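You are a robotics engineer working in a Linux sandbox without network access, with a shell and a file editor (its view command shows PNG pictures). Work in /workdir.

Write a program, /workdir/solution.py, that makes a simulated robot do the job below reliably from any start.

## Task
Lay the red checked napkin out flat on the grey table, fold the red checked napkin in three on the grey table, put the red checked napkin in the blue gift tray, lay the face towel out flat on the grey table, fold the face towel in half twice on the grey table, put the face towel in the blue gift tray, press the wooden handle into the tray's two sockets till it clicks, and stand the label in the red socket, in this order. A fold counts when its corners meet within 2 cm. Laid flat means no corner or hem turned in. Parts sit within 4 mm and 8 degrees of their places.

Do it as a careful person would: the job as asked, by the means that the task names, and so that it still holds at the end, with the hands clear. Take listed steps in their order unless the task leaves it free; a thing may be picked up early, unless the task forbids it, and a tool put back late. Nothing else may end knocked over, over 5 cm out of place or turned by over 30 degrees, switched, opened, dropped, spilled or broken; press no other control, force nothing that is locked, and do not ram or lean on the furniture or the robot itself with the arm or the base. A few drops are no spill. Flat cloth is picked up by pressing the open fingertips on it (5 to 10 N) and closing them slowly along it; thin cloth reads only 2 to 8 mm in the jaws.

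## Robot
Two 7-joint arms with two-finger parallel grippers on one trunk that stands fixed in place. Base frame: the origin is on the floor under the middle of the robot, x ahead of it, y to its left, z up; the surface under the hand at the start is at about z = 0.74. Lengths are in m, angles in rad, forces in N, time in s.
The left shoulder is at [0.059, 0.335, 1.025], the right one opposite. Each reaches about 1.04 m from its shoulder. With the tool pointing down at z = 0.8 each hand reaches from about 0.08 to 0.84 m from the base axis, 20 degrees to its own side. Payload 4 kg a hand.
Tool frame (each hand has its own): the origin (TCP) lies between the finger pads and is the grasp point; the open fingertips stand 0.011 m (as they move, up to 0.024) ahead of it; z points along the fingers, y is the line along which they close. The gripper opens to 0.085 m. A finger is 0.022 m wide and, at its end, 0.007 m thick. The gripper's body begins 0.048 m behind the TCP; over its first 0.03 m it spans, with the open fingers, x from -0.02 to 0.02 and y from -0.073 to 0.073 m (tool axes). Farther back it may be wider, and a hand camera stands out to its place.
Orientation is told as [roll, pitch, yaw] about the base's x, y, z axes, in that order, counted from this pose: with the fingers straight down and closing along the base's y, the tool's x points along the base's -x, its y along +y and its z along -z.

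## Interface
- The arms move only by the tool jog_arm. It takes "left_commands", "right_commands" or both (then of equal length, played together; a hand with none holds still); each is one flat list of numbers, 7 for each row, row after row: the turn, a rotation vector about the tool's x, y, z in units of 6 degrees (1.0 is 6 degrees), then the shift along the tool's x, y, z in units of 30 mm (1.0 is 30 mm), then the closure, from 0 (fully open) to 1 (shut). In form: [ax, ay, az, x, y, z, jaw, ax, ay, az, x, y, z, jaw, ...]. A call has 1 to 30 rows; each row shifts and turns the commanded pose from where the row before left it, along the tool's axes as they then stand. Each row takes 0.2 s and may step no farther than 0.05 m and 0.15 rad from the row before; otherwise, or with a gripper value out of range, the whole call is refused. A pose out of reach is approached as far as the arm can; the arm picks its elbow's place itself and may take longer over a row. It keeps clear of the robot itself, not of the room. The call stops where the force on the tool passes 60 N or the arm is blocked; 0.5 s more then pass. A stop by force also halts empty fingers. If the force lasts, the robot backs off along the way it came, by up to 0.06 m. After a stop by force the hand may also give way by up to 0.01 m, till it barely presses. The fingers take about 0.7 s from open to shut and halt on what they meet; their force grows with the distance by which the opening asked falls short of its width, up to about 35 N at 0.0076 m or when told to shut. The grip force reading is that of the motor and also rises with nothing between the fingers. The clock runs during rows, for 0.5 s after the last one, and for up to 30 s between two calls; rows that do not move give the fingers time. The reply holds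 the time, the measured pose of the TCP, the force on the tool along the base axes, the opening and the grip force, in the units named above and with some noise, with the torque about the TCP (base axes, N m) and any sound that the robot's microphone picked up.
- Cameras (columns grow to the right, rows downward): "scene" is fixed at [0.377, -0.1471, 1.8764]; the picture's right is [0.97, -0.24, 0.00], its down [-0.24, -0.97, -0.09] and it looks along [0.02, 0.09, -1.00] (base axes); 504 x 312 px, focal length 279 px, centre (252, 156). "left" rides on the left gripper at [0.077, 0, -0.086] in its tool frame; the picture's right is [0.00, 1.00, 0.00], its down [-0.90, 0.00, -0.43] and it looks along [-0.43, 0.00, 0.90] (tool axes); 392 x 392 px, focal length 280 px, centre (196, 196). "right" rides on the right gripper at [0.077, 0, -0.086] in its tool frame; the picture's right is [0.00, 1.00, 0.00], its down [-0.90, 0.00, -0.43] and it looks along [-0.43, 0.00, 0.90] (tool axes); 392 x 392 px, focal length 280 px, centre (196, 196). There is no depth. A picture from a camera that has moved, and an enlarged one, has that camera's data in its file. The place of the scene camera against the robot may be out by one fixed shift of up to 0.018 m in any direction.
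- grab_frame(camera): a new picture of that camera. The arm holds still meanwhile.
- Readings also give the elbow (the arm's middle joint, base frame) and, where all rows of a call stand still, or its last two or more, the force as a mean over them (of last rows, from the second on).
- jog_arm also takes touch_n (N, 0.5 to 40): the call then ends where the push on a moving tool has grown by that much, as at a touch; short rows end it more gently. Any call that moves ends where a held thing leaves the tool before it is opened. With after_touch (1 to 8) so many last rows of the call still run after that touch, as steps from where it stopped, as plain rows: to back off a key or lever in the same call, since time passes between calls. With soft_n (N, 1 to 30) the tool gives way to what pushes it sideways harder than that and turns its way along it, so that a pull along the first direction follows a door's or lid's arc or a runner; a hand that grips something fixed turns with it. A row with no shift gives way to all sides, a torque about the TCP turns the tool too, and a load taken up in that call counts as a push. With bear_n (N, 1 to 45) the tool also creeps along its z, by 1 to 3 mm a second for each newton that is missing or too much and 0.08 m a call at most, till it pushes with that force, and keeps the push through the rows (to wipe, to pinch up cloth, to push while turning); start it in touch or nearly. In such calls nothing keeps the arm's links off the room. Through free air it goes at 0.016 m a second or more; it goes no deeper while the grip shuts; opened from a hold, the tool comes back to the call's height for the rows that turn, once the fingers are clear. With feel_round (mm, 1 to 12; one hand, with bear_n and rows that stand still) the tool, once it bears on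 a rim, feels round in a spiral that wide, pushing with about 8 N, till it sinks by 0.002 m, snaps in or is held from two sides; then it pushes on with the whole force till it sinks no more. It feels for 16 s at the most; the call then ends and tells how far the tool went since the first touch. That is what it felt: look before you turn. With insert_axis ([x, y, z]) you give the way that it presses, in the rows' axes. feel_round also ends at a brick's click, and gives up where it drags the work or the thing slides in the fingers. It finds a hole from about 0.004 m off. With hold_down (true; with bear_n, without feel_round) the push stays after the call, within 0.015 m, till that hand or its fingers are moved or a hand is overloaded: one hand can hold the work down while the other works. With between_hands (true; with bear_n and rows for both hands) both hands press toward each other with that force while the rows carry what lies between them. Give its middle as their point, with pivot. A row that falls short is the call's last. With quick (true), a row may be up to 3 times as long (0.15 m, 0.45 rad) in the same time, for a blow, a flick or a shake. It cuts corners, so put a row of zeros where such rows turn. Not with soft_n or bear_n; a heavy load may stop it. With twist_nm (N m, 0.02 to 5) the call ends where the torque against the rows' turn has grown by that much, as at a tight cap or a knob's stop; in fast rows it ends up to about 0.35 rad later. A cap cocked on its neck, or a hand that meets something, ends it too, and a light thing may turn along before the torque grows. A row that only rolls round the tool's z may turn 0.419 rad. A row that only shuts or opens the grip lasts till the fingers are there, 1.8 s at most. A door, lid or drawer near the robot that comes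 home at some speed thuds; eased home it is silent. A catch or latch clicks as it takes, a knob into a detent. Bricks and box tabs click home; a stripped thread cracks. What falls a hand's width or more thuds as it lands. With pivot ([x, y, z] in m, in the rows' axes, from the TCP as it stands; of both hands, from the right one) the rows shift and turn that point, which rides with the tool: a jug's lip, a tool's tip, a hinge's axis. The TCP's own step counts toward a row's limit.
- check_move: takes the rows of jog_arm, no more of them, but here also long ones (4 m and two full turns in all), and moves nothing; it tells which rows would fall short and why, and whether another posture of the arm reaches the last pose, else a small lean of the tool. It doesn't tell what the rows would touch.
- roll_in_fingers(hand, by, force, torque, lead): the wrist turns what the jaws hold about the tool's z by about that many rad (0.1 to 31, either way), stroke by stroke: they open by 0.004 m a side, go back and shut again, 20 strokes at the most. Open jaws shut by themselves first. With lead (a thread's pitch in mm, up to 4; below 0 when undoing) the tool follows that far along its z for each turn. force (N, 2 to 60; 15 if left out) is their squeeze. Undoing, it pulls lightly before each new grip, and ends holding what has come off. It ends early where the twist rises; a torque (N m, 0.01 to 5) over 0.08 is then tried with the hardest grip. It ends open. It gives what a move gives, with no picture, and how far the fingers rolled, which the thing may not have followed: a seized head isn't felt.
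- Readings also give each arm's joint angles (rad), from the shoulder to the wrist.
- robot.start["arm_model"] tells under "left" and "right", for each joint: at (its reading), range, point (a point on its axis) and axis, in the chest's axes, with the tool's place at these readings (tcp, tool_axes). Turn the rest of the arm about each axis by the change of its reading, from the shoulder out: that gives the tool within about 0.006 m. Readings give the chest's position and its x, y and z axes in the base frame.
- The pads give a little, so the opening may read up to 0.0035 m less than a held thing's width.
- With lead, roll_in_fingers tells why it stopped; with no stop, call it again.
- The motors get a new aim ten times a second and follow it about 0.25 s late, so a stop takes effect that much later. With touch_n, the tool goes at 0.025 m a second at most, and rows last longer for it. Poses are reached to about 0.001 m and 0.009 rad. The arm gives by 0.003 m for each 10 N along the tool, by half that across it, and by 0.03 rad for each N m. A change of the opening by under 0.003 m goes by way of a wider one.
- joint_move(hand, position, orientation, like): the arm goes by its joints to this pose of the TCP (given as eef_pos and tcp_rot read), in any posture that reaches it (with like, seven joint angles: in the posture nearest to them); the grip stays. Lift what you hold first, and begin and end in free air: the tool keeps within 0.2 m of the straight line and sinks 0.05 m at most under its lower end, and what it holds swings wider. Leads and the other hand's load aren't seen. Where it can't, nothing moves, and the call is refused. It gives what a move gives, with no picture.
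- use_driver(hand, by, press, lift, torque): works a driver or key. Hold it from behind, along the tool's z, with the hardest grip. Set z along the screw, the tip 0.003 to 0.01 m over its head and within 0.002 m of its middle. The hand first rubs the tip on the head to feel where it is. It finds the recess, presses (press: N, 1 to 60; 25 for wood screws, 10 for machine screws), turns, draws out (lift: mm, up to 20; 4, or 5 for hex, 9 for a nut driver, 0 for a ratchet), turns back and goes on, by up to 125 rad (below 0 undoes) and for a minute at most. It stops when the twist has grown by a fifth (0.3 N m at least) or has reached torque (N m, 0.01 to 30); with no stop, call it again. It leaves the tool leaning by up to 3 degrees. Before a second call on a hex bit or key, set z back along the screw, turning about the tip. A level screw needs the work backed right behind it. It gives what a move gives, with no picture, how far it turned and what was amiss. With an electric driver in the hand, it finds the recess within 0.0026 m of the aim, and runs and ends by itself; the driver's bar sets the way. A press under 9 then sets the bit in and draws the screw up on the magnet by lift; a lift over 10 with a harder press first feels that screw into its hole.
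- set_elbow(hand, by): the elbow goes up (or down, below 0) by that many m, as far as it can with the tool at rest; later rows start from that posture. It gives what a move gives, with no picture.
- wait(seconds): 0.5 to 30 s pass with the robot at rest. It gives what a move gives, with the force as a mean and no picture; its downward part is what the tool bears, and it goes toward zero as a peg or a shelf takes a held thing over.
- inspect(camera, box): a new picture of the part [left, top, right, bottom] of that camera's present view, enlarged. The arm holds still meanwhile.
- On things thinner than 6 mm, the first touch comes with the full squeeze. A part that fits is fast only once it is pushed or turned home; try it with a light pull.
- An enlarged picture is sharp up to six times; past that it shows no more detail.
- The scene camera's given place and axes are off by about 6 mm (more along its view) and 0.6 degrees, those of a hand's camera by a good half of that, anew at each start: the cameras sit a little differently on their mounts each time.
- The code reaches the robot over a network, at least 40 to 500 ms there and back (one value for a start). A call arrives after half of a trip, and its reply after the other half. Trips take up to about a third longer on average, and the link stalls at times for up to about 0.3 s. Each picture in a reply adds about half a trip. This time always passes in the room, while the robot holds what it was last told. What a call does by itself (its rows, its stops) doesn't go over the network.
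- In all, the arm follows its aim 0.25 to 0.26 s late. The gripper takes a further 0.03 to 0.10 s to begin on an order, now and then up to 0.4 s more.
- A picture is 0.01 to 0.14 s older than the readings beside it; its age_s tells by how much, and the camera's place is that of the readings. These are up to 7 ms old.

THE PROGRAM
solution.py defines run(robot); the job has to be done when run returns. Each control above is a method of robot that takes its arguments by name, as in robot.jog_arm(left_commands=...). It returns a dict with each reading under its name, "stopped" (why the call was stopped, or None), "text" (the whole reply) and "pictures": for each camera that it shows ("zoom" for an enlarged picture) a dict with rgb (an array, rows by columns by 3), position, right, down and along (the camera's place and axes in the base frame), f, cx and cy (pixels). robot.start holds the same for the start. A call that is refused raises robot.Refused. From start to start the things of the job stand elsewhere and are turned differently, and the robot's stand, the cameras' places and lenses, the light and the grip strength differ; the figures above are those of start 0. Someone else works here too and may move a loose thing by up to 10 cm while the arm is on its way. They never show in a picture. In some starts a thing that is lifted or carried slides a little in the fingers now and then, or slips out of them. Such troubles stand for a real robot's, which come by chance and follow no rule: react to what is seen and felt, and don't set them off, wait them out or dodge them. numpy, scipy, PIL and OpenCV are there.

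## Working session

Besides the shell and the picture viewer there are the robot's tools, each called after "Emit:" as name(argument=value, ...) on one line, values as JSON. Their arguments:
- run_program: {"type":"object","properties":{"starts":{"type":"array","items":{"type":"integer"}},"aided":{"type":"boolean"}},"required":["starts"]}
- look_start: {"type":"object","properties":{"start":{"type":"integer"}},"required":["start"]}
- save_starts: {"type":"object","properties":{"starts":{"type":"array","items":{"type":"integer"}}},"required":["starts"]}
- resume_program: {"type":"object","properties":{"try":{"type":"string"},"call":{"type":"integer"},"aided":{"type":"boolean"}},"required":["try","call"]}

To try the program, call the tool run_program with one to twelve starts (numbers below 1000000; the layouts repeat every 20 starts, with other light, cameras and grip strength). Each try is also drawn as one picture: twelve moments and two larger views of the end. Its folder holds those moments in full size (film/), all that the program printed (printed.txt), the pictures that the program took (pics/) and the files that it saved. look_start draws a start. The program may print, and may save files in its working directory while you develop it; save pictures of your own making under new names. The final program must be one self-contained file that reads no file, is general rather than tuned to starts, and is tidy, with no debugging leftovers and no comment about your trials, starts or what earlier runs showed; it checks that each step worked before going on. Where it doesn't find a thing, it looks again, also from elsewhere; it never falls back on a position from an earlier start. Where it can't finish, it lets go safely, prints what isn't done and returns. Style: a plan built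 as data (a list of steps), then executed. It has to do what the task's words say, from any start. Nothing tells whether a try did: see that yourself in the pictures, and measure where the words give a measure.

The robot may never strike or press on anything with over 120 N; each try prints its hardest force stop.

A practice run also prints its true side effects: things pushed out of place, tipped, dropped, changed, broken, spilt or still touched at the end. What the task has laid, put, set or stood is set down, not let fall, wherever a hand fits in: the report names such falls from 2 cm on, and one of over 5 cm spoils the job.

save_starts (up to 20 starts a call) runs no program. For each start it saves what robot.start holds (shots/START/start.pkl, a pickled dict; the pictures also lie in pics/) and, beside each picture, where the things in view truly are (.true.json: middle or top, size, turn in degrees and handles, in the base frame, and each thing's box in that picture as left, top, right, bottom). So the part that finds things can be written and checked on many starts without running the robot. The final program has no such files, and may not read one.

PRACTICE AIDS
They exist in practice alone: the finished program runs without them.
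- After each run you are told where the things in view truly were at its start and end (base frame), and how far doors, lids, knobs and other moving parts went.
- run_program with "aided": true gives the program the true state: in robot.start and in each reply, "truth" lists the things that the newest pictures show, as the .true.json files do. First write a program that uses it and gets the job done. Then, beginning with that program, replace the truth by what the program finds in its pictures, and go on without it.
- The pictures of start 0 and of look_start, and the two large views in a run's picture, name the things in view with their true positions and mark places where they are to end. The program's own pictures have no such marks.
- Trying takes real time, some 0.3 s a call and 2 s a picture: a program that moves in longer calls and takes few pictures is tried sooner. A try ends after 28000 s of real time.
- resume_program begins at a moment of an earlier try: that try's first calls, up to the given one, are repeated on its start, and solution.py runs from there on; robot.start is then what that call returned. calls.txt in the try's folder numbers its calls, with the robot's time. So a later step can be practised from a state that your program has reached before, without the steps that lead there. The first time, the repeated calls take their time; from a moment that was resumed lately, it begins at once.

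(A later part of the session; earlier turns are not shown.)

```bash
cd /workdir && cat src/50_cloth.py src/52_spread.py
```

```text
# ------------------------------------------------------------ cloth handling

Pinch = namedtuple("Pinch", "gap margin force tilt")      # margin: from the rim to the outer finger's pad
Cloth = namedtuple("Cloth", "name side thickness pinch mask checked limp")
Grip = namedtuple("Grip", "poses bites pinch")

NAPKIN = Cloth("red checked napkin", 0.263, 0.002, Pinch(0.032, 0.007, 7, 0), napkin_mask, True, True)
TOWEL = Cloth("face towel", 0.277, 0.004, Pinch(0.03, 0.009, 7, 0), towel_mask, False, False)
PRESS = Pinch(0.012, 0.012, 4, 0)
RUB = Pinch(0.004, -0.011, 4, 0)
AHEAD, LEFT = np.array([1.0, 0.0]), np.array([0.0, 1.0])
V = dict()


def lean_for(spacing):
    """How far two hands that stand this far apart lean outward, so that their cameras clear each other."""
    return float(np.clip(np.arccos(np.clip((spacing / 2 - 0.01) / 0.13, -1, 1)) - 0.725, 0.0, 0.62))


def side_by_side(middle, z, turn, spacing, twists=(0, 0)):
    """Poses for two hands that lean away from each other; their fingers close along `turn`."""
    poses = {}
    for hand, twist in zip(HANDS, twists):
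        lean = lean_for(spacing)
        pitch, roll = np.arctan(np.tan(lean) * np.cos(twist)), np.arcsin(np.sin(lean) * np.sin(twist))
        poses[hand] = fingertips_at(middle + SIDE[hand] * spacing / 2 * heading(turn + QUARTER), z,
                                    turn + SIDE[hand] * QUARTER + twist, pitch, roll)
    return poses


def spot_of(bite, pinch):
    return bite.at + bite.inward * (pinch.gap / 2 + pinch.margin)


class ClothWork:
    """Finding, pinching, lifting and laying one cloth."""

    def __init__(self, worker, cloth):
        self.worker, self.arms, self.cloth = worker, worker.arms, cloth
        self.lane = -0.125                    # y of the middle of the free stretch of table
        self.at = None
        self.base, self.layers = TABLE_Z, 1

    def top(self):
        return self.base + self.cloth.thickness * self.layers

    def outline_in(self, view, low, high):
        m = Map(view, self.top(), (max(low[0], 0.22), min(high[0], 0.86)), (low[1], high[1]))
        mask = self.cloth.mask(m)
        return Outline(m, mask) if mask.sum() * CELL ** 2 > 0.004 else None

    def sighted(self):
        """The cloth's outline, seen whole and enlarged from above the place where it is thought to lie, or None."""
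        worker = self.worker
        for z in (1.1, 1.16, 1.2):
            hand = "left" if self.at[1] > 0.04 else "right"
            worker.go({hand: camera_over(self.at, z)}, {h: FULL_OPENING for h in HANDS})
            view = worker.picture(hand)
            outline = self.outline_in(view, self.at - 0.36, self.at + 0.36)
            if outline is None:
                return None
            self.at = np.clip(outline.middle, (0.34, -0.6), (0.76, 0.42))
            if outline.whole:
                pixels = view.project(np.c_[outline.ring, np.full(len(outline.ring), outline.map.z)])
                low, high = pixels.min(0) - 22, pixels.max(0) + 22
                half = min((high - low).max() / 2, 196)
                middle = np.clip((low + high) / 2, half, 392 - half)
                view = worker.picture(hand, [*(middle - half), *(middle + half)])
                return self.outline_in(view, outline.ring.min(0) - 0.045, outline.ring.max(0) + 0.045) or outline
        return None

    def wipe_hands(self):
        """Draws each open hand low over the table, so that cloth that clings to it comes off."""
        for hand in HANDS:
            spots = [fingertips_at((x, self.lane + dy), TABLE_Z + z, SIDE[hand] * 1.2, pitch) for x, dy, z, pitch in
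                     ((0.4, 0, 0.25, 0), (0.42, 0, 0.03, 0), (0.5, 0.06, 0.03, 0.4), (0.56, -0.06, 0.03, -0.4), (0.62, 0, 0.03, 0), (0.6, 0, 0.25, 0))]
            self.worker.go({hand: spots}, {hand: FULL_OPENING})

    def look(self):
        """Finds the cloth where it was left, or else anywhere on the table."""
        self.worker.relax()
        places = [self.at, (0.5, self.lane), (0.52, 0.22), (0.5, -0.42)]
        for attempt, place in enumerate(places * 2):
            if attempt == len(places):
                self.wipe_hands()
            self.at = np.array(place)
            outline = self.sighted()
            if outline is not None:
                log('area', outline.area, 'len', np.array([e.length for e in outline.edges()]), 'fault', np.array([e.fault for e in outline.edges()]), 'mid', outline.middle, outline.whole)
                true_corners(self, outline)
                return outline
        raise StepFailed("the %s is nowhere to be seen" % self.cloth.name)

    # Choosing how the hands stand.

    def pinch_poses(self, hand, bite, yaw, pinch):
        """The poses with this yaw, upright ones first, in which the hand can pinch the rim here."""
        reach, spot = self.arms.reach[hand], spot_of(bite, pinch)
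        if spot[0] - pinch.gap / 2 < TABLE_X[0] + 0.008:
            return []
        z = self.base if pinch.tilt else self.top()
        roll = pinch.tilt * np.sign(heading(yaw + QUARTER) @ bite.inward)
        poses = [fingertips_at(spot, z, yaw, pitch, roll, pinch.gap) for pitch in (0, 0.15, -0.15, 0.3, -0.3, 0.45, -0.45, 0.6, -0.6)]
        return [p for p in poses if reach.can_wind(p) and max(reach.shortfall(p), reach.shortfall(shifted(p, dz=0.05))) <= 0
                and clearance(p, pinch.gap, self.worker.blocks.values()) > 0.004]

    def all_pinch_poses(self, hand, bite, pinch):
        yaws = [nearest_turn(bearing(bite.inward) + way * QUARTER, SIDE[hand] * 2.2) for way in (1, -1)]
        return [p for yaw in yaws for p in self.pinch_poses(hand, bite, yaw, pinch)]

    def one_hand_grip(self, bite, pinch, hands=HANDS):
        """The easiest hand and pose to pinch the rim here with fingers that close across it, or None."""
        options = [(3 * abs(p[4]) + 0.15 * abs(p[3]) - SIDE[h] * (p[1] + 0.1) * 3, Grip({h: p}, {h: bite}, pinch))
                   for h in hands for p in self.all_pinch_poses(h, bite, pinch)]
        return min(options, key=lambda o: o[0])[1] if options else None

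    def steady_grip(self, bites, pinch, travel, turn=0.0):
        """The easiest poses for two hands to pinch the rim at these places, then go this far and turn this much, or None."""
        options = []
        for order in (bites, bites[::-1]):
            across = order[0].at - order[1].at
            if abs(nearest_turn(bearing(across) - QUARTER, 0)) > 1.95:
                continue
            choices = [[p for p in self.all_pinch_poses(h, b, pinch) if self.arms.reach[h].can_wind(p + [*travel, 0, turn, 0, 0])]
                       for h, b in zip(HANDS, order)]
            for p, q in itertools.product(*choices):
                short = sum(max(0, self.arms.reach[h].shortfall(shifted(r, *travel, 0.03))) for h, r in zip(HANDS, (p, q)))
                cost = abs(p[4]) + abs(q[4]) + 0.12 * (abs(p[3]) + abs(q[3])) + 8 * short + 0.2 * unit(across)[0]
                options.append((cost, Grip(dict(left=p, right=q), dict(zip(HANDS, order)), pinch)))
        return next((g for _, g in sorted(options, key=lambda o: o[0]) if hands_apart(*g.poses.values(), pinch.gap) > 0.015), None)

    def lifting_grip(self, bites, pinch):
        """The easiest poses for two hands to pinch the rim at these places and bring it side by side, or None."""
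        options = []
        for order, way in itertools.product((bites, bites[::-1]), (1, -1)):
            turn = nearest_turn(bearing(spot_of(order[0], pinch) - spot_of(order[1], pinch)) - QUARTER, 0)
            askew = [nearest_turn(bearing(-way * b.inward) - turn, 0) for b in order]
            if abs(turn) > 1.95 or np.abs(askew).sum() > 3.3:
                continue
            choices = [self.pinch_poses(h, b, turn + SIDE[h] * QUARTER + a, pinch) for h, b, a in zip(HANDS, order, askew)]
            for p, q in sorted(itertools.product(*choices), key=lambda pq: pq[0][4] ** 2 + pq[1][4] ** 2):
                if hands_apart(p, q, pinch.gap) > 0.015:
                    cost = abs(p[4]) + abs(q[4]) + 0.3 * abs(turn) + np.abs(askew).sum()
                    options.append((cost, Grip(dict(left=p, right=q), dict(zip(HANDS, order)), pinch)))
                    break
        return min(options, key=lambda o: o[0])[1] if options else None

    # Taking hold and letting go.

    def holding(self, hand):
        return self.arms.gap[hand] < 0.001 and self.arms.opening(hand) > 0.0006

    def holders(self):
        return [h for h in HANDS if self.holding(h)]

    def press_on(self, poses, pinch):
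        """Sets the open fingertips down from just above and presses them on the cloth."""
        self.arms.move({h: shifted(p, dz=-0.002) for h, p in poses.items()}, speed=0.02, touch_n=4)
        self.arms.hold({h: pinch.gap for h in poses}, 3, bear_n=pinch.force)
        state(self.arms, 'touch', list(poses))

    def come_over(self, grip):
        return self.worker.go({h: [shifted(p, dz=max(CARRY_Z - p[2], 0.1)), shifted(p, dz=0.012)] for h, p in grip.poses.items()},
                              {h: grip.pinch.gap for h in grip.poses})

    @staticmethod
    def inner_side(grip, hand):
        return np.sign(heading(grip.poses[hand][3] + QUARTER) @ grip.bites[hand].inward)

    def work_fingers(self, grip, hands, gap, **options):
        """Opens or shuts the fingers while the inner ones stand still."""
        arms, tracks, gaps = self.arms, {}, {}
        for hand in hands:
            inward = self.inner_side(grip, hand) * heading(arms.aim[hand][3] + QUARTER)
            gaps[hand] = np.linspace(arms.gap[hand], gap, 5)[1:]
            tracks[hand] = [shifted(arms.aim[hand], *(inward * (arms.gap[hand] - g) / 2)) for g in gaps[hand]]
        arms.play(tracks, gaps, **options)

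    def take(self, grip, tries=3, thickness=0.0006):
        """Pinches the cloth and tells whether every hand holds this much of it."""
        arms, pinch, poses = self.arms, grip.pinch, grip.poses
        if not self.come_over(grip):
            return False
        for attempt in range(tries):
            log('pinch', tuple(pinch), attempt)
            self.press_on(poses, pinch)
            self.work_fingers(grip, poses, 0, bear_n=pinch.force)
            state(arms, 'shut', list(poses))
            arms.move({h: shifted(arms.aim[h], *(grip.bites[h].inward * 0.003), 0.012) for h in poses}, speed=0.04)
            state(arms, 'lifted', list(poses))
            poses = {h: shifted(p, *(grip.bites[h].inward * 0.004 * (pinch.margin < 0.02))) for h, p in poses.items() if arms.opening(h) < thickness}
            if not poses or attempt == tries - 1:
                break
            partly = [h for h in poses if self.holding(h)]
            if partly:
                arms.move({h: shifted(arms.aim[h], *(grip.bites[h].inward * -0.003), -0.011) for h in partly}, speed=0.04)
                self.press_open(grip, partly)
            pinch = pinch._replace(gap=pinch.gap + 0.004, force=pinch.force + 2)
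            poses = {h: p + [0, 0, 0, 0, 0, 0.06 * self.inner_side(grip, h)] for h, p in poses.items()}
            arms.move({h: shifted(p, dz=0.012) for h, p in poses.items()}, {h: pinch.gap for h in poses})
        return not poses

    def let_go(self, hands):
        """Opens the fingers, rises and opens them fully, so that nothing clings to them."""
        arms = self.arms
        arms.hold({h: max(0.04, arms.gap[h]) for h in hands})
        arms.move({h: shifted(arms.aim[h], dz=max(0.0, 0.93 - arms.aim[h][2])) for h in hands})
        arms.hold({h: FULL_OPENING for h in hands})

    def press_open(self, grip, hands):
        """Undoes the pinch: the fingertips press on the cloth again and spread it."""
        self.arms.hold({h: 0 for h in hands}, 3, bear_n=3)
        self.work_fingers(grip, hands, grip.pinch.gap, bear_n=3)
        self.arms.move({h: shifted(self.arms.aim[h], dz=0.02) for h in hands})


Lay = namedtuple("Lay", "trail tip trust")    # where a laid cloth trails; the tip it was held by, and if that is a corner
Choice = namedtuple("Choice", "worth bites whole_hem trust")


class Spreading(ClothWork):
    """Turns a heap into a flat square, by taking it up at the best corners and hems that show and drawing it out."""

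    def __init__(self, worker, cloth):
        super().__init__(worker, cloth)
        self.chance = np.random.default_rng(0)

    def settle(self, hands):
        self.arms.hold({h: 0 for h in hands}, 4)

    def lay_by_tip(self, hand, yaw, trust):
        """Lets the cloth hang from this hand and draws it along the table."""
        arms, x, y = self.arms, 0.45, self.lane - 0.16
        here = arms.aim[hand]
        length = self.cloth.side * 1.41 - 0.045
        start = fingertips_at((x, y), TABLE_Z + length + 0.02, yaw)
        arms.move({hand: [shifted(here, dz=np.clip(start[2] - here[2], 0, 0.2)),
                          np.r_[here[:2] * 0.7 + start[:2] * 0.3, start[2] + 0.03, here[3] * 0.7 + yaw * 0.3, 0, 0],
                          shifted(start, dz=0.03)]}, speed=0.2)
        state(arms, 'hang', [hand])
        if self.holding(hand):
            self.settle([hand])
            arms.move({hand: [start] + [fingertips_at((x, y + length * np.sin(t)), TABLE_Z + 0.012 + (length + 0.008) * (1 - t / QUARTER), yaw)
                                        for t in np.linspace(0, QUARTER, 6)[1:]]}, speed=0.14)
        self.at = np.array([x, self.lane + 0.02])
        trust *= self.holding(hand)
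        self.let_go([hand])
        return Lay(-LEFT, np.array([x, y + length + 0.02]), trust)

    def carry(self, stations, **options):
        poses = [side_by_side(np.array(s[0]), *s[1:]) for s in stations]
        return self.arms.move({h: [p[h] for p in poses] for h in HANDS}, **options)

    def spacing(self):
        return np.linalg.norm(tips_of(self.arms.measured("left")) - tips_of(self.arms.measured("right")))

    def lay_by_hem(self, grip, whole_hem, turn_over):
        """Lifts the cloth by two points of its rim, pulls it taut and draws it out over the table."""
        arms, side = self.arms, self.cloth.side
        left, right = (tips_of(arms.aim[h])[:2] for h in HANDS)
        middle, spacing = (left + right) / 2, np.linalg.norm(left - right)
        turn = nearest_turn(bearing(left - right) - QUARTER, 0)
        twists = np.array([arms.aim[h][3] - turn - SIDE[h] * QUARTER for h in HANDS])
        way = np.sign(heading(turn + twists[0]) @ grip.bites["left"].inward) * (1 if turn_over else -1)
        centre, top = np.array([0.49, self.lane]), TABLE_Z + side + 0.06
        self.carry([(middle + (centre - middle) * t * t, TABLE_Z + 0.1 + (top - TABLE_Z - 0.1) * min(1, 1.5 * t),
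                     turn * (1 - t), spacing, twists * (1 - t)) for t in np.linspace(0, 1, 7)], speed=0.18)
        if not whole_hem and len(self.holders()) == 2:
            self.carry([(centre, top, 0, s) for s in np.linspace(spacing, side * 1.45, 5)[1:]], speed=0.025, touch_n=3)
            log('stretched', spacing, self.spacing())
            spacing = self.spacing() - 0.008
            self.carry([(centre, top, 0, spacing)])
        state(arms, 'hang')
        y = self.lane + max(0.0, spacing - side) / 2
        length = side if spacing < side * 1.05 else side * 0.8
        start, end = (0.34, 0.385 + length) if way > 0 else (0.68, (0.62 if whole_hem else 0.645) - min(length, 0.263))
        if len(self.holders()) == 2:
            self.carry([((start, y), top, 0, spacing)], speed=0.15)
            self.settle(HANDS)
        if len(self.holders()) == 2:
            path = [(start + (end - start) * np.sin(t), 0.02 + (length - 0.02) * (1 - t / QUARTER)) for t in np.linspace(0, QUARTER, 6)]
            self.carry([((x, y), TABLE_Z + z, 0, spacing) for x, z in path + [(end, self.cloth.thickness + 0.005)]], speed=0.13)
            state(arms, 'down')
        held = self.holders()
        if len(held) == 1 and arms.aim[held[0]][2] > TABLE_Z + 0.06:
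            arms.move({other(held[0]): self.worker.parked(other(held[0]))}, {other(held[0]): FULL_OPENING})
            return self.lay_by_tip(held[0], 0.0, 0.6)
        self.at = np.array([0.5, y])
        if len(held) == 2 and not turn_over:
            self.press_open(grip, HANDS)
        self.let_go(HANDS)
        return Lay(-way * AHEAD, None, 0.0)

    def choices(self, outline, lay):
        """The ways to take the cloth up: by one tip, by a hem, or by two tips."""
        side = self.cloth.side

        def hem(corner, k, length):
            inward = left_of(corner.ways[k]) * (1, -1)[k]
            return outline.along_checks(corner.at, corner.ways[k], max(length, 0.02), inward) if self.cloth.checked else 0.85

        def deep(corner):
            return Bite(corner.at + corner.inward * 0.012, corner.inward)

        corners, found, trust = outline.corners, [], {}
        spread = np.clip((outline.area / side ** 2 - 0.3) / 0.3, 0, 1)
        held = min(corners, key=lambda c: np.linalg.norm(c.at - lay.tip)) if lay and lay.trust and corners else None
        for c in corners:
            lag = (outline.ring @ lay.trail).max() - c.at @ lay.trail if lay else 0.1
            trust[c] = c.squareness * np.sqrt(hem(c, 0, min(c.lengths[0], 0.045)) * hem(c, 1, min(c.lengths[1], 0.045)))
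            trust[c] = max(trust[c], 0.1, 0.35 * (lag < 0.01 and lay.tip is not None))
            worth = 0.05 + 0.25 * trust[c] + 0.04 * (outline.middle - c.at) @ c.inward / side
            if c is held and np.linalg.norm(c.at - lay.tip) < 0.04:
                trust[c] = max(trust[c], 0.85 * lay.trust)
                worth = 0.03 + 0.2 * trust[c]
            found.append(Choice(worth * (1 - 0.8 * spread), [deep(c)], False, trust[c]))
        for c in corners:
            for k, (run, length) in enumerate(zip(c.runs, c.lengths)):
                if 0.11 < length < side + 0.02:
                    way = unit(run[-1] - c.at)
                    inward = left_of(way) * (1, -1)[k]
                    partner = max([trust[d] for d in corners if np.linalg.norm(d.at - run[-1]) < 0.02], default=0)
                    share = min(length / side, 1)
                    worth = np.sqrt(trust[c] * hem(c, k, length)) * (0.05 + 0.65 * share + 0.6 * partner * share ** 8)
                    found.append(Choice(worth, [Bite(c.at + way * d, inward) for d in (0.016, length - 0.016)], share > 0.96, trust[c]))
        for c, d in itertools.combinations(corners, 2):
            span, both = np.linalg.norm(c.at - d.at) / side, trust[c] * trust[d]
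            if 0.45 < span < 1.45:
                worth = max((0.45 + 0.4 * span) * both, 0.28 * span * (1 - 0.5 * spread)) if span < 1.03 else (0.3 + 0.15 * both) * (1 - spread)
                found.append(Choice(worth, [deep(c), deep(d)], False, trust[c]))
        for way in (AHEAD, LEFT):
            found.append(Choice(1e-4, [Bite(outline.middle - way * 0.024, way)], False, 0.0))
        return [f for f in found if len(f.bites) == 1 or (outline.area > 0.24 * side ** 2 and self.base == TABLE_Z)]

    def best_grip(self, outline, lay, whim):
        """The most promising choice that the hands can reach. Some chance keeps it from repeating a vain one."""
        def rank(choice):
            across = abs(unit(choice.bites[0].at - choice.bites[-1].at) @ AHEAD)
            return -choice.worth * (1 - 0.25 * across ** 2) * np.exp(whim * self.chance.normal())

        for choice in sorted(self.choices(outline, lay), key=rank):
            bites = choice.bites
            grip = self.lifting_grip(bites, self.cloth.pinch) if len(bites) == 2 else self.one_hand_grip(bites[0], self.cloth.pinch)
            if grip is not None:
                log('choice', choice.worth, [np.round(b.at, 3).tolist() for b in bites], choice.whole_hem, choice.trust, whim)
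                draw(outline, [b.at + b.inward * d for b in bites for d in (0, 0.02)], 'o')
                return grip, choice
        raise StepFailed("no hand can reach the " + self.cloth.name)

    def take_up_and_lay(self, outline, lay, whim, turn_over):
        """One round of unfolding."""
        grip, choice = self.best_grip(outline, lay, whim)
        if not self.take(grip):
            self.let_go(grip.poses)
            return None
        self.base, self.layers = TABLE_Z, 1
        if len(grip.poses) == 2:
            if turn_over: log('#flip')
            return self.lay_by_hem(grip, choice.whole_hem, turn_over)
        (hand, p), = grip.poses.items()
        yaw = 0.0 if self.inner_side(grip, hand) < 0 else np.pi
        if lay and lay.tip is not None and np.linalg.norm(lay.tip - p[:2]) < 0.07:
            yaw = self.chance.uniform(0.6, 2.6)
        return self.lay_by_tip(hand, SIDE[hand] * max(yaw, 0.3 * (hand == "right")), choice.trust)

    def slide(self, edge):
        """Draws the cloth over the table by fingertips pressed on one hem, which pulls out pleats and sets it square."""
        arms, outward = self.arms, -np.sign(edge.inward[0])
        goal = np.array([0.685 if outward > 0 else 0.335, self.lane])
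        grip = self.steady_grip(edge.bites(0.02), PRESS, goal - edge.middle)
        draw(self._o, [edge.middle], 'o')
        if grip is None or not self.come_over(grip):
            return
        self.press_on(grip.poses, PRESS)
        ends = {h: goal + SIDE[h] * LEFT * (edge.length / 2 - 0.018) for h in HANDS}
        arms.move({h: shifted(arms.aim[h], *(spot_of(Bite(ends[h], -outward * AHEAD), PRESS) - spot_of(b, PRESS)))
                   for h, b in grip.bites.items()}, speed=0.05, bear_n=PRESS.force)
        state(arms, 'slid')
        arms.move({h: shifted(arms.aim[h], dz=0.12) for h in HANDS})
        self.at = self.at + goal - edge.middle

    def rub_out(self, outline, tuck):
        """One hand holds the cloth down while the other rubs a turned-in corner outward."""
        arms, depth = self.arms, np.linalg.norm(tuck[1] - tuck[0])
        inward = unit(tuck[1] - tuck[0])
        flap = Bite(tuck[0] + 2 * depth * inward, inward)
        stay = Bite(outline.middle + 0.08 * unit(outline.middle - tuck[0]), inward)
        grip = self.steady_grip([flap, stay], RUB, np.zeros(2))
        draw(outline, [flap.at, stay.at], 'o')
        log('#rub%.0f' % (depth * 1000), grip is not None)
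        if grip is None or not self.come_over(grip):
            return
        self.press_on(grip.poses, RUB)
        arms.move({h: shifted(arms.aim[h], *(-inward * (2 * depth + 0.002) * (b is flap))) for h, b in grip.bites.items()},
                  speed=0.03, bear_n=RUB.force)
        state(arms, 'rubbed')
        arms.move({h: shifted(arms.aim[h], dz=0.12) for h in HANDS})

    def is_flat(self, outline):
        side = self.cloth.side
        return outline.area > 0.97 * side ** 2 and all(abs(e.length - side) < 0.01 and e.fault < FLAT_WITHIN for e in outline.edges())

    def is_in_lane(self, outline):
        return abs(outline.edge(AHEAD).inward[1]) < 0.2 and abs(outline.middle[1] - self.lane) < 0.035 and 0.46 < outline.middle[0] < 0.56

    def spread(self, rounds=70):
        """Goes on until the cloth lies flat and square in the lane, and tells its outline."""
        lay, slid, rubbed, best, vain = None, False, False, 0.0, 0
        for _ in range(rounds):
            outline = self._o = self.look()
            flat, share = self.is_flat(outline), outline.area / self.cloth.side ** 2
            if flat and self.is_in_lane(outline):
                draw(outline, [], 'o')
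                self.base, self.layers = TABLE_Z, 1
                return outline
            if self.arms.reading['time'] > V['limit']: break
            trail = lay.trail if lay and lay.tip is None else AHEAD * np.sign(0.51 - outline.middle[0]) if flat else None
            tucks = outline.tucks() if share > 0.87 else []
            if not slid and trail is not None and share > 0.8 and abs(outline.edge(trail).inward[1]) < 0.5:
                self.slide(outline.edge(trail))
                slid = True
            elif tucks and not rubbed:
                for tuck in tucks:
                    self.rub_out(outline, tuck)
                rubbed = True
            else:
                best, vain = max(best, share), 0 if share > best + 0.02 else vain + 1
                turn_over = bool(tucks) and vain > 0 and self.chance.random() < 0.5
                lay = self.take_up_and_lay(outline, lay, min(0.08 + 0.08 * vain, 0.4), turn_over)
                slid = rubbed = False
        raise StepFailed("the %s does not come to lie flat" % self.cloth.name)
```

```bash
cd /workdir && cat src/54_fold.py src/90_dev.py body.py build.sh; cat mock.py
```

```text
RIDGE = 0.018                                 # how high a pinch stands up between the fingers
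HEM_SCOOP = Pinch(0.055, -0.006, 8, 0.13)     # the outer finger stands on the table and sweeps up all the layers
STRIP_SCOOP = Pinch(0.05, -0.004, 8, 0.08)
SQUARE_SCOOP = Pinch(0.05, -0.008, 8, 0.25)
TRAY_FLOOR = 0.743


class Folding(Spreading):
    """Folds a flat cloth and brings it into the tray."""

    def take_or_leave(self, grip, thickness=0.0006):
        """Pinches the cloth with this grip; failing that, leaves it as it lay."""
        if grip is None:
            return False
        log('fold', tuple(grip.pinch), np.round(list(grip.poses.values()), 2).tolist())
        if self.take(grip, thickness=thickness):
            return True
        if self.holders():
            self.press_open(grip, self.holders())
        self.let_go(grip.poses)
        return False

    def glide(self, grip, lines, path, speed=0.08):
        """Goes through (way, height) along each hand's line (start, direction); tells whether the cloth is still held."""
        self.arms.move({h: [fingertips_at(start + way * s, TABLE_Z + z, *grip.poses[h][3:5]) for s, z in path]
                        for h, (start, way) in lines.items()}, speed=speed)
        return len(self.holders()) == 2

    def lines_across(self, outline, edge, grip):
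        """For each hand, the line from its place on this edge to the matching place on the opposite one."""
        lines = {}
        for hand, bite in grip.bites.items():
            start, end = (min((b.at for b in e.bites(0.0155)), key=lambda at: abs((at - bite.at) @ edge.way))
                          for e in (edge, outline.edge(edge.inward)))
            lines[hand] = start, (end - start) / self.cloth.side
        return lines

    def release(self, hands, outward, sweep):
        """Opens the fingers, and lets the inner one tip the standing fold outward."""
        arms = self.arms
        arms.hold({h: 0.02 if sweep else 0.05 for h in hands})
        if sweep:
            arms.move({h: shifted(arms.aim[h], *(outward * sweep)) for h in hands}, speed=0.05)
        middle = np.mean([arms.aim[h][:2] for h in hands], axis=0)
        arms.move({h: [shifted(arms.aim[h], dz=0.05), shifted(arms.aim[h], *(0.03 * unit(arms.aim[h][:2] - middle)), 0.14)] for h in hands})

    def fold_in_half(self, outline, edge, pinch, thickness, beyond):
        side, level = self.cloth.side, self.cloth.thickness * self.layers * 2
        grip = self.steady_grip(edge.bites(0.014), pinch, edge.inward * (side - 2 * (pinch.margin + pinch.gap)))
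        if not self.take_or_leave(grip, thickness):
            return False
        radius = side / 2 - pinch.margin - pinch.gap
        self.glide(grip, self.lines_across(outline, edge, grip),
                   [(side / 2 + beyond - radius * np.cos(t), level + max(0.004, 0.7 * radius * np.sin(t))) for t in np.linspace(0, np.pi, 9)[1:]])
        state(self.arms, 'down')
        self.release(HANDS, edge.inward, 0)
        self.layers *= 2
        self.at = outline.middle + edge.inward * side / 4
        return True

    def hem_below(self, hand, start, way):
        """How far along this line the cloth on the table begins, seen from the hand that holds its upper part."""
        here = tips_of(self.arms.aim[hand])[:2]
        m = Map(self.worker.picture(hand), TABLE_Z + 0.002, (here[0] - 0.13, here[0] + 0.13), (here[1] - 0.13, here[1] + 0.13))
        points = m.place(np.argwhere(self.cloth.mask(m))) - start
        aside = np.abs(points @ left_of(unit(way)))
        firsts = [(points[np.abs(aside - d) < 0.001] @ way).min(initial=1.0) / (way @ way) for d in np.arange(0.016, 0.06, 0.002)]
        return float(np.percentile(firsts, 35))

    def fold_in_three(self, outline):
        """Lifts the cloth at a third of its length, lays the long part out and folds back over it with the short part tucked in."""
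        third, edge = self.cloth.side / 3, outline.edge(AHEAD)
        grip = self.steady_grip(edge.bites(0.014), Pinch(2 * RIDGE, third - RIDGE, 7, 0), edge.inward * 0.07)
        if not self.take_or_leave(grip):
            return False
        lines, drop = self.lines_across(outline, edge, grip), third - RIDGE
        first = edge.middle[0] - 0.535
        if self.glide(grip, lines, [(third + RIDGE, 0.06), (first, third + drop + 0.014)], 0.1):
            self.settle(HANDS)
            self.glide(grip, lines, [(first + 0.004, third + drop + 0.004), (first + third + 0.016, drop), (first + 0.045, 0.052)], 0.06)
        if len(self.holders()) == 2:
            hems = {h: self.hem_below(h, *lines[h]) for h in HANDS}
            log('# hems', np.array(list(hems.values())) - first)
            lines = {h: (start + way * np.clip(hems[h], first - 0.03, first + 0.02), way) for h, (start, way) in lines.items()}
            self.glide(grip, lines, [(RIDGE + 0.012, 0.03), (RIDGE + V['meet'], 3 * self.cloth.thickness + 0.003)], 0.06)
        state(self.arms, 'down')
        self.release(HANDS, -edge.inward, V['sweep'])
        self.layers = 3
        self.at = edge.middle + edge.inward * (first + third / 2)
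        return True

    def strip_into_tray(self, outline, tray):
        """Lets the strip hang from both hands by its closed edge, turns it to run along the tray and lays it across the floor."""
        arms, edge = self.arms, outline.edge(AHEAD)
        turn = nearest_turn(tray.angle - bearing(edge.way), QUARTER, np.pi)
        grip = self.steady_grip(edge.bites(0.02), STRIP_SCOOP, np.array([0.0, -0.15]), turn + 0.3)
        if not self.take_or_leave(grip, 0.0034):
            return False
        tips = {h: tips_of(arms.aim[h])[:2] for h in HANDS}
        middle, half = (tips["left"] + tips["right"]) / 2, (tips["left"] - tips["right"]) / 2
        drop, outward = self.cloth.side / 3 - grip.pinch.gap - grip.pinch.margin + 0.003, -heading(bearing(edge.inward) + turn)
        touch, high = tray.at(-0.015) - outward * 0.047, tray.top + drop + 0.05
        stations = [(middle + edge.inward * 0.03, 0, TABLE_Z + drop + 0.01), (middle + edge.inward * 0.03, 0, high)]
        stations += [(middle + (touch - middle) * t ** 2, t, high) for t in np.linspace(0, 1, 7)[1:]]
        stations += [(touch, 1, TRAY_FLOOR + drop + 0.025), (touch + outward * (drop + 0.012), 1, TRAY_FLOOR + 0.022),
                     (touch + outward * (drop + 0.02), 1, TRAY_FLOOR + 0.011)]
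        paths = {}
        for hand in HANDS:
            paths[hand] = []
            for centre, t, z in stations:
                xy = centre + SIDE[hand] * (np.linalg.norm(half) - 0.001) * heading(bearing(half) + turn * t)
                paths[hand].append(self.worker.reaching(hand, xy, z, arms.aim[hand][3] + turn * t, arms.aim[hand][4] * (1 - t)))
        arms.move({h: p[:-2] for h, p in paths.items()}, speed=0.12, spin=0.45)
        state(arms, 'hang')
        self.settle(HANDS)
        arms.move({h: p[-2:] for h, p in paths.items()}, speed=0.06)
        state(arms, 'down')
        self.release(HANDS, outward, V['traysweep'])
        arms.move({"left": [shifted(arms.aim["left"], 0, 0.2, 0.06)], "right": [shifted(arms.aim["right"], dz=0.1)]})
        self.at, self.base = tray.middle, TRAY_FLOOR
        return True

    def square_into_tray(self, outline, tray):
        """Lets the folded cloth hang by its last crease and lays it along the tray."""
        arms, hand, edge = self.arms, "right", outline.edge(LEFT)
        grip = self.one_hand_grip(Bite(edge.middle, edge.inward), SQUARE_SCOOP._replace(tilt=V['tilt']), [hand])
        if not self.take_or_leave(grip, 0.008):
            return False
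        here = arms.aim[hand]
        drop = self.cloth.side / 2 - grip.pinch.gap - grip.pinch.margin
        way = -np.sign(heading(here[3] + QUARTER) @ edge.inward)
        yaw, floor = tray.angle - QUARTER, TRAY_FLOOR + 0.008
        start, touch = tips_of(here)[:2], -way * (self.cloth.side / 4 + 0.005)
        path = [fingertips_at(start + edge.inward * drop * (1 - np.cos(t)) * 0.7, TABLE_Z + 0.02 + drop * np.sin(t), here[3]) for t in (0.5, 1, 1.57)]
        path += [shifted(path[-1], dz=0.075), fingertips_at(tray.at(touch), TABLE_Z + drop + 0.095, yaw),
                 fingertips_at(tray.at(touch), floor + drop + 0.03, yaw)]
        arms.move({hand: path}, speed=0.12, spin=0.6)
        self.settle([hand])
        level = floor + 4 * self.cloth.thickness
        arms.move({hand: [fingertips_at(tray.at(touch + way * (drop + 0.015) * np.sin(t)), level + (floor + drop + 0.03 - level) * (1 - t / QUARTER), yaw)
                          for t in np.linspace(0, QUARTER, 6)[1:]]}, speed=0.07)
        state(arms, 'down', [hand])
        self.work_fingers(grip, [hand], grip.pinch.gap)
        arms.move({hand: shifted(arms.aim[hand], dz=0.15)})
        self.at, self.base = tray.middle, floor
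        return True

# ---- development helpers
import pickle, time
_T0 = time.time()
def log(*a):
    with open('log.txt', 'a') as f:
        print('%5.0f' % (time.time() - _T0), *[np.round(x, 4).tolist() if isinstance(x, (np.ndarray, float)) else x for x in a], file=f)
def state(A, tag='', hands=HANDS):
    r = A.reading
    for h in hands:
        e = A.measured(h) - A.aim[h]
        log(tag, h, 't', r['time'], 'p', np.round(A.measured(h), 3), 'err', np.round(e * 1000, 1), 'F', r[h + '_ft_force'], 'open', r[h + '_opening'], 'q', np.round(r[h + '_joint angles'], 1), (r['stopped'] or '')[:40], ' '.join(l[:200] for l in r['text'].split('\n') if 'out of reach' in l and l.startswith(h)))
def truth(r, name):
    t = r.get('truth') or []
    if isinstance(t, dict): t = t['things']
    return [x for x in t if x['name'] == name]
def snap(A, cam, name=None, box=None):
    r = A.note(A.robot.grab_frame(camera=cam) if box is None else A.robot.inspect(camera=cam, box=box))
    p = r['pictures'][cam if box is None else 'zoom']
    if name: pickle.dump((p, {k: v for k, v in r.items() if k != 'pictures'}), open(name + '.pkl', 'wb'))
    return p
LAYOUTS={0: [0.485, 0.245, 1.071, 0.433, -0.154, 1.101], 1: [0.44, 0.134, 1.06, 0.422, -0.183, 1.065], 2: [0.439, 0.138, 1.091, 0.48, -0.256, 1.003], 3: [0.517, 0.169, 1.043, 0.438, -0.141, 1.051], 4: [0.485, 0.246, 1.078, 0.5, -0.212, 1.016], 5: [0.437, 0.143, 1.089, 0.508, -0.193, 1.023], 6: [0.439, 0.137, 1.061, 0.417, -0.194, 1.072], 7: [0.407, 0.213, 1.084, 0.509, -0.19, 1.044], 8: [0.486, 0.243, 1.037, 0.498, -0.218, 1.026], 9: [0.51, 0.185, 1.012, 0.409, -0.21, 1.083], 10: [0.43, 0.163, 1.068, 0.429, -0.166, 1.098], 11: [0.498, 0.218, 1.06, 0.481, -0.253, 1.054], 12: [0.499, 0.214, 0.995, 0.478, -0.259, 1.062], 13: [0.411, 0.207, 1.095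, 0.478, -0.259, 1.012], 14: [0.482, 0.252, 0.995, 0.49, -0.236, 1.042], 15: [0.509, 0.19, 1.032, 0.477, -0.261, 1.008], 16: [0.483, 0.25, 1.05, 0.416, -0.195, 1.099], 17: [0.518, 0.164, 1.019, 0.42, -0.187, 1.096], 18: [0.505, 0.201, 1.028, 0.506, -0.198, 1.006], 19: [0.419, 0.189, 1.071, 0.429, -0.167, 1.071]}
def which(robot):
    v=np.array(robot.start['left_eef_pos']+robot.start['right_eef_pos'])
    return min(LAYOUTS,key=lambda i:np.linalg.norm(v-LAYOUTS[i]))
_N = [0]
def keep_view(view, reading):
    _N[0] += 1
    import copy
    v = dict(view.__dict__); v['rgb'] = v['rgb'].astype(np.uint8)
    pickle.dump((v, {k: x for k, x in reading.items() if k != 'pictures'}), open('v%03d.pkl' % _N[0], 'wb'))
def load_view(f):
    v, r = pickle.load(open(f, 'rb')); o = View.__new__(View); o.__dict__.update(v); o.rgb = o.rgb.astype(np.float32); return o, r
def draw(o, extra=(), name=None):
    m = o.map; im = np.clip(m.rgb, 0, 255).astype(np.uint8).copy()
    c = lambda p: tuple(int(round(v)) for v in m.cell(p)[::-1])
    for p in o.ring[::4]: cv2.circle(im, c(p), 0, (0, 0, 0))
    for k in o.corners:
        col = (0, 160, 0) if k.squareness > 0.5 else (255, 0, 255)
        if k.squareness > 0.3:
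            for r in k.runs: cv2.line(im, c(k.at), c(r[-1]), (0, 0, 255), 1)
        cv2.circle(im, c(k.at), 4, col, 1); cv2.putText(im, '%d' % (k.squareness * 100), c(k.at - k.inward * 0.014 + [0.004, -0.008]), 0, 0.4, col, 1)
    for p in extra: cv2.circle(im, c(p), 3, (0, 255, 255), -1)
    if name: cv2.imwrite('%s_%03d.png' % (name, _N[0]), im[..., ::-1])
    return im

def cached_calibration(W):
    import os
    C = pickle.load(open('/workdir/calib.pkl', 'rb')) if os.path.exists('/workdir/calib.pkl') else {}
    for k, (p, e) in C.items():
        if np.allclose(p, W.robot.start['pictures']['scene']['position'], atol=2e-4):
            W.mount = dict(left=e[0], right=e[1]); log('cached', k); return
    for h in HANDS: W.calibrate(h)
def guarded(f):
    def run(robot):
        try: f(robot)
        except Exception:
            import traceback; t = traceback.format_exc(); log(t); print('CRASH', t.strip().split('\n')[-1][:100])
    return run
def variant():
    import fcntl, json
    with open('/workdir/queue.txt', 'r+') as f:
        fcntl.flock(f, fcntl.LOCK_EX); ls = f.read().strip().split('\n'); f.seek(0); f.truncate(); f.write('\n'.join(ls[1:] or ls))
    v = eval('dict(%s)' % ls[0]); log('variant', v); V.update(v); return v
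def resumed(robot, k):
    log('keys', list(robot.start))
    s0 = pickle.load(open('/workdir/shots/%d/start.pkl' % (k % 20), 'rb'))
    for key in s0:
        if key not in robot.start: robot.start[key] = s0[key]
    W = Worker(robot); e = pickle.load(open('/workdir/calib.pkl', 'rb'))[k][1]; W.mount = dict(left=e[0], right=e[1])
    W.blocks = {'t': Block((0.492, -0.415), 0, 0.37, 0.246, 0.797), 'h': Block((0.76, -0.11), QUARTER, 0.313, 0.05, 0.89)}
    return W

def true_corners(F,o=None,tag='true'):
    t=truth(F.arms.reading,F.cloth.name)
    if not t: return
    C=np.array(t[0]['corners']); out=[]
    if o is not None and o.area>0.8*F.cloth.side**2:
        for p in C:
            e=min(o.edges(),key=lambda e:np.linalg.norm(e.ends[0]-p[:2])); d=p[:2]-e.ends[0]
            out.append('(%.0f %.0f z%.0f)'%(d@e.way*1e3,d@e.inward*1e3,p[2]*1e3-740))
    elif o is not None and F.layers>1:
        e=[o.edge(w) for w in (AHEAD,-AHEAD,LEFT,-LEFT)]
        for p in C: out.append('(%s z%.0f)'%(' '.join('%.0f'%((p[:2]-k.middle)@k.inward*1e3) for k in e),p[2]*1e3-740))
    log(tag,*out,C.tolist(),'top',t[0]['top_z'])
def set_blocks(W,r):
    for t in r['truth']['things'] if isinstance(r['truth'],dict) else r['truth']:
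        if t['name'] in ('trimmings holder','tray handle','label','gift tray','woven caddy'):
            W.blocks[t['name']]=Block(t['centre'],np.radians(t['yaw']),t['size'][0],t['size'][1],t['foot_top_z'][1])
def push_holder(W):
    A=W.arms
    H=truth(W.robot.start,'trimmings holder')[0]; c=np.array(H['centre'][:2]); a=np.radians(H['yaw'])+QUARTER
    goal=np.array([0.765,-0.11])
    at=lambda c,a,back,z=0.747: fingertips_at(c-heading(a)*(0.031+back),z,a,-0.5,0,FULL_OPENING)
    W.go({'right':[at(c,a,0.02,0.98),at(c,a,0.02)]})
    goal[1]=c[1]+np.clip(goal[1]-c[1],-0.3*(goal[0]-c[0]),0.3*(goal[0]-c[0]))
    A.move({'right':[at(c,a,0),at(goal,0,0)]},speed=0.06,spin=0.2); state(A,'pushed',['right'])
    A.move({'right':[at(goal,0,0.03),at(goal,0,0.08,0.95)]})
    W.blocks['woven caddy']=Block((0.84,0.39),QUARTER,0.22,0.12,0.85); set_blocks(W,W.robot.start)
    W.blocks['trimmings holder']=Block(goal,QUARTER,0.313,0.05,0.765); W.blocks['tray handle']=Block(goal,QUARTER,0.313,0.014,0.892); W.blocks.pop('label')
def seen(F):
    o=F.look(); draw(o,[],'o'); return o
def oblique(F,xy,outward,hand,yaw,tag,r=0.05,z=0.75,d=0.22,h=0.2):
    W=F.worker; t=np.r_[xy,z]
    W.go({hand:camera_at(t+np.r_[unit(outward)*d,h],t,yaw)},{hand:FULL_OPENING})
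    W.close_up(hand,t,r); log('#'+tag,_N[0])
def napkin(W,F,tray,k):
    o=F.spread()
    if not F.fold_in_three(o): return log('#nofold')
    o=seen(F); oblique(F,o.edge(LEFT).middle,LEFT,'left',0.5,'end',0.06)
    if not F.strip_into_tray(o,tray): return log('#nocarry')
    o=seen(F); oblique(F,o.edge(-AHEAD).middle,-AHEAD,'right',-1.57,'tray',0.06,d=0.1,h=0.25)
    return True
def towel(W,F,tray,k,beyond):
    o=F.spread()
    way=AHEAD
    if not F.fold_in_half(o,o.edge(way),TOWEL.pinch,0.0006,-0.002): return log('#nofold1')
    o=seen(F); log('#b',beyond)
    if not F.fold_in_half(o,o.edge(LEFT),HEM_SCOOP,0.0055,beyond): return log('#nofold2')
    o=seen(F); e=o.edge(-LEFT); c=min(e.ends,key=lambda p:p@way)
    oblique(F,c,-LEFT-0.4*way,'right',-0.3,'stack',0.04)
    if not F.square_into_tray(o,tray): return log('#nocarry')
    o=seen(F)
    for s in (1,-1): oblique(F,o.edge(s*AHEAD).middle,s*AHEAD,'right',-1.57,'tray',0.08,0.76,d=0.16,h=0.22)
    return True
def tray_blocks(W,t):
    W.blocks.pop('gift tray')
    for s in (1,-1):
        W.blocks['side',s]=Block(t.at(0,s*0.0955),t.angle,0.358,0.01,0.797); W.blocks['end',s]=Block(t.at(s*0.175),t.angle,0.01,0.2,0.797)
        W.blocks['socket',s]=Block(t.at(0,s*0.11),t.angle,0.02,0.026,0.792)
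    W.blocks['red']=Block(t.at(-0.185),t.angle,0.016,0.016,0.792)
@guarded
def run(robot):
    W=Worker(robot); A=W.arms; k=which(robot)
    cached_calibration(W); push_holder(W)
    tray=Block((0.5,-0.415),0,0.36,0.2,0.797); tray_blocks(W,tray)
    V.update(limit=560,meet=0.0,sweep=0.025,traysweep=0.025,tilt=0.25)
    if k>=1:
        F=Folding(W,NAPKIN); F.at=np.array((0.42,0.22))
        try:
            while not napkin(W,F,tray,k): pass
        except StepFailed as e: return log('#'+str(e))
    V['limit']=600
    F=Folding(W,TOWEL); F.at=np.array((0.62,0.22))
    for i in range(4):
        if A.reading['time']>560: break
        try: towel(W,F,tray,k,0.003)
        except StepFailed as e: return log('#'+str(e))
#!/bin/bash
# usage: build.sh body.py  -> solution.py and sol.py
cat src/[1-8]*.py src/90_dev.py > sol.py
[ -n "$1" ] && cat sol.py $1 > solution.py
python3 -m py_compile sol.py solution.py
"""Dry run: replays kinematics only, with stored pictures, to catch coding errors."""
import sys,pickle,numpy as np,os,glob,runpy,json
from scipy.spatial.transform import Rotation as R
class Refused(Exception): pass
D=np.diag([-1.,1,-1])
class Mock:
    Refused=Refused
    def __init__(s,k,views):
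        s.start=pickle.load(open(f'/workdir/shots/{k}/start.pkl','rb')); s.r={a:b for a,b in s.start.items() if a!='pictures'}
        T=json.load(open(glob.glob(f'/workdir/shots/{k}/pics/*scene.true.json')[0])); s.start['truth']=s.r['truth']=T
        s.views=views; s.n=0; s.k=0
    def rep(s,**k): return dict(s.r,stopped=None,text='',pictures={},**k)
    def jog_arm(s,**k):
        for h in ('left','right'):
            if h+'_commands' not in k: continue
            rows=np.reshape(k[h+'_commands'],(-1,7)); assert 0<len(rows)<=30
            p=np.array(s.r[h+'_eef_pos']); M=R.from_euler('xyz',s.r[h+'_tcp_rot']).as_matrix()@D; q=3 if k.get('quick') else 1
            for r in rows:
                assert np.linalg.norm(r[3:6])*.03<=.05*q and np.linalg.norm(r[:3])*.10472<=.15*q and 0<=r[6]<=1,(h,r)
                p=p+M@r[3:6]*.03; M=M@R.from_rotvec(r[:3]*.10472).as_matrix()
            s.r[h+'_eef_pos']=p.tolist(); s.r[h+'_tcp_rot']=R.from_matrix(M@D).as_euler('xyz').tolist(); s.r[h+'_opening']=max(0.009,0.0853*(1-r[6]))
        return s.rep()
    def wait(s,**k): return s.rep()
    def grab_frame(s,camera):
        r=s.rep()
        if camera=='scene': r['pictures']={'scene':s.start['pictures']['scene']}; return r
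        s.k+=1; r['pictures']={camera:s.pic()}; return r
    def pic(s):
        v=pickle.load(open(s.views[s.k%len(s.views)],'rb'))[0]
        return dict(rgb=v['rgb'],position=v['eye'],right=v['axes'][:,0],down=v['axes'][:,1],along=v['axes'][:,2],f=v['f'],cx=v['centre'][0]+.5,cy=v['centre'][1]+.5)
    def inspect(s,camera,box):
        r=s.rep(); r['pictures']={'zoom':s.pic()}; return r
views=[os.path.abspath(f) for f in sys.argv[2:]]
os.makedirs('/tmp/mock',exist_ok=True); os.chdir('/tmp/mock'); [os.remove(f) for f in glob.glob('*')]
G={'__name__':'sol'}; exec(compile(open('/workdir/solution.py').read(),'solution.py','exec'),G)
if os.environ.get('FLAT'): G['Spreading'].is_flat=G['Spreading'].is_in_lane=lambda s,o:True
G['run'](Mock(int(sys.argv[1]),views))
```

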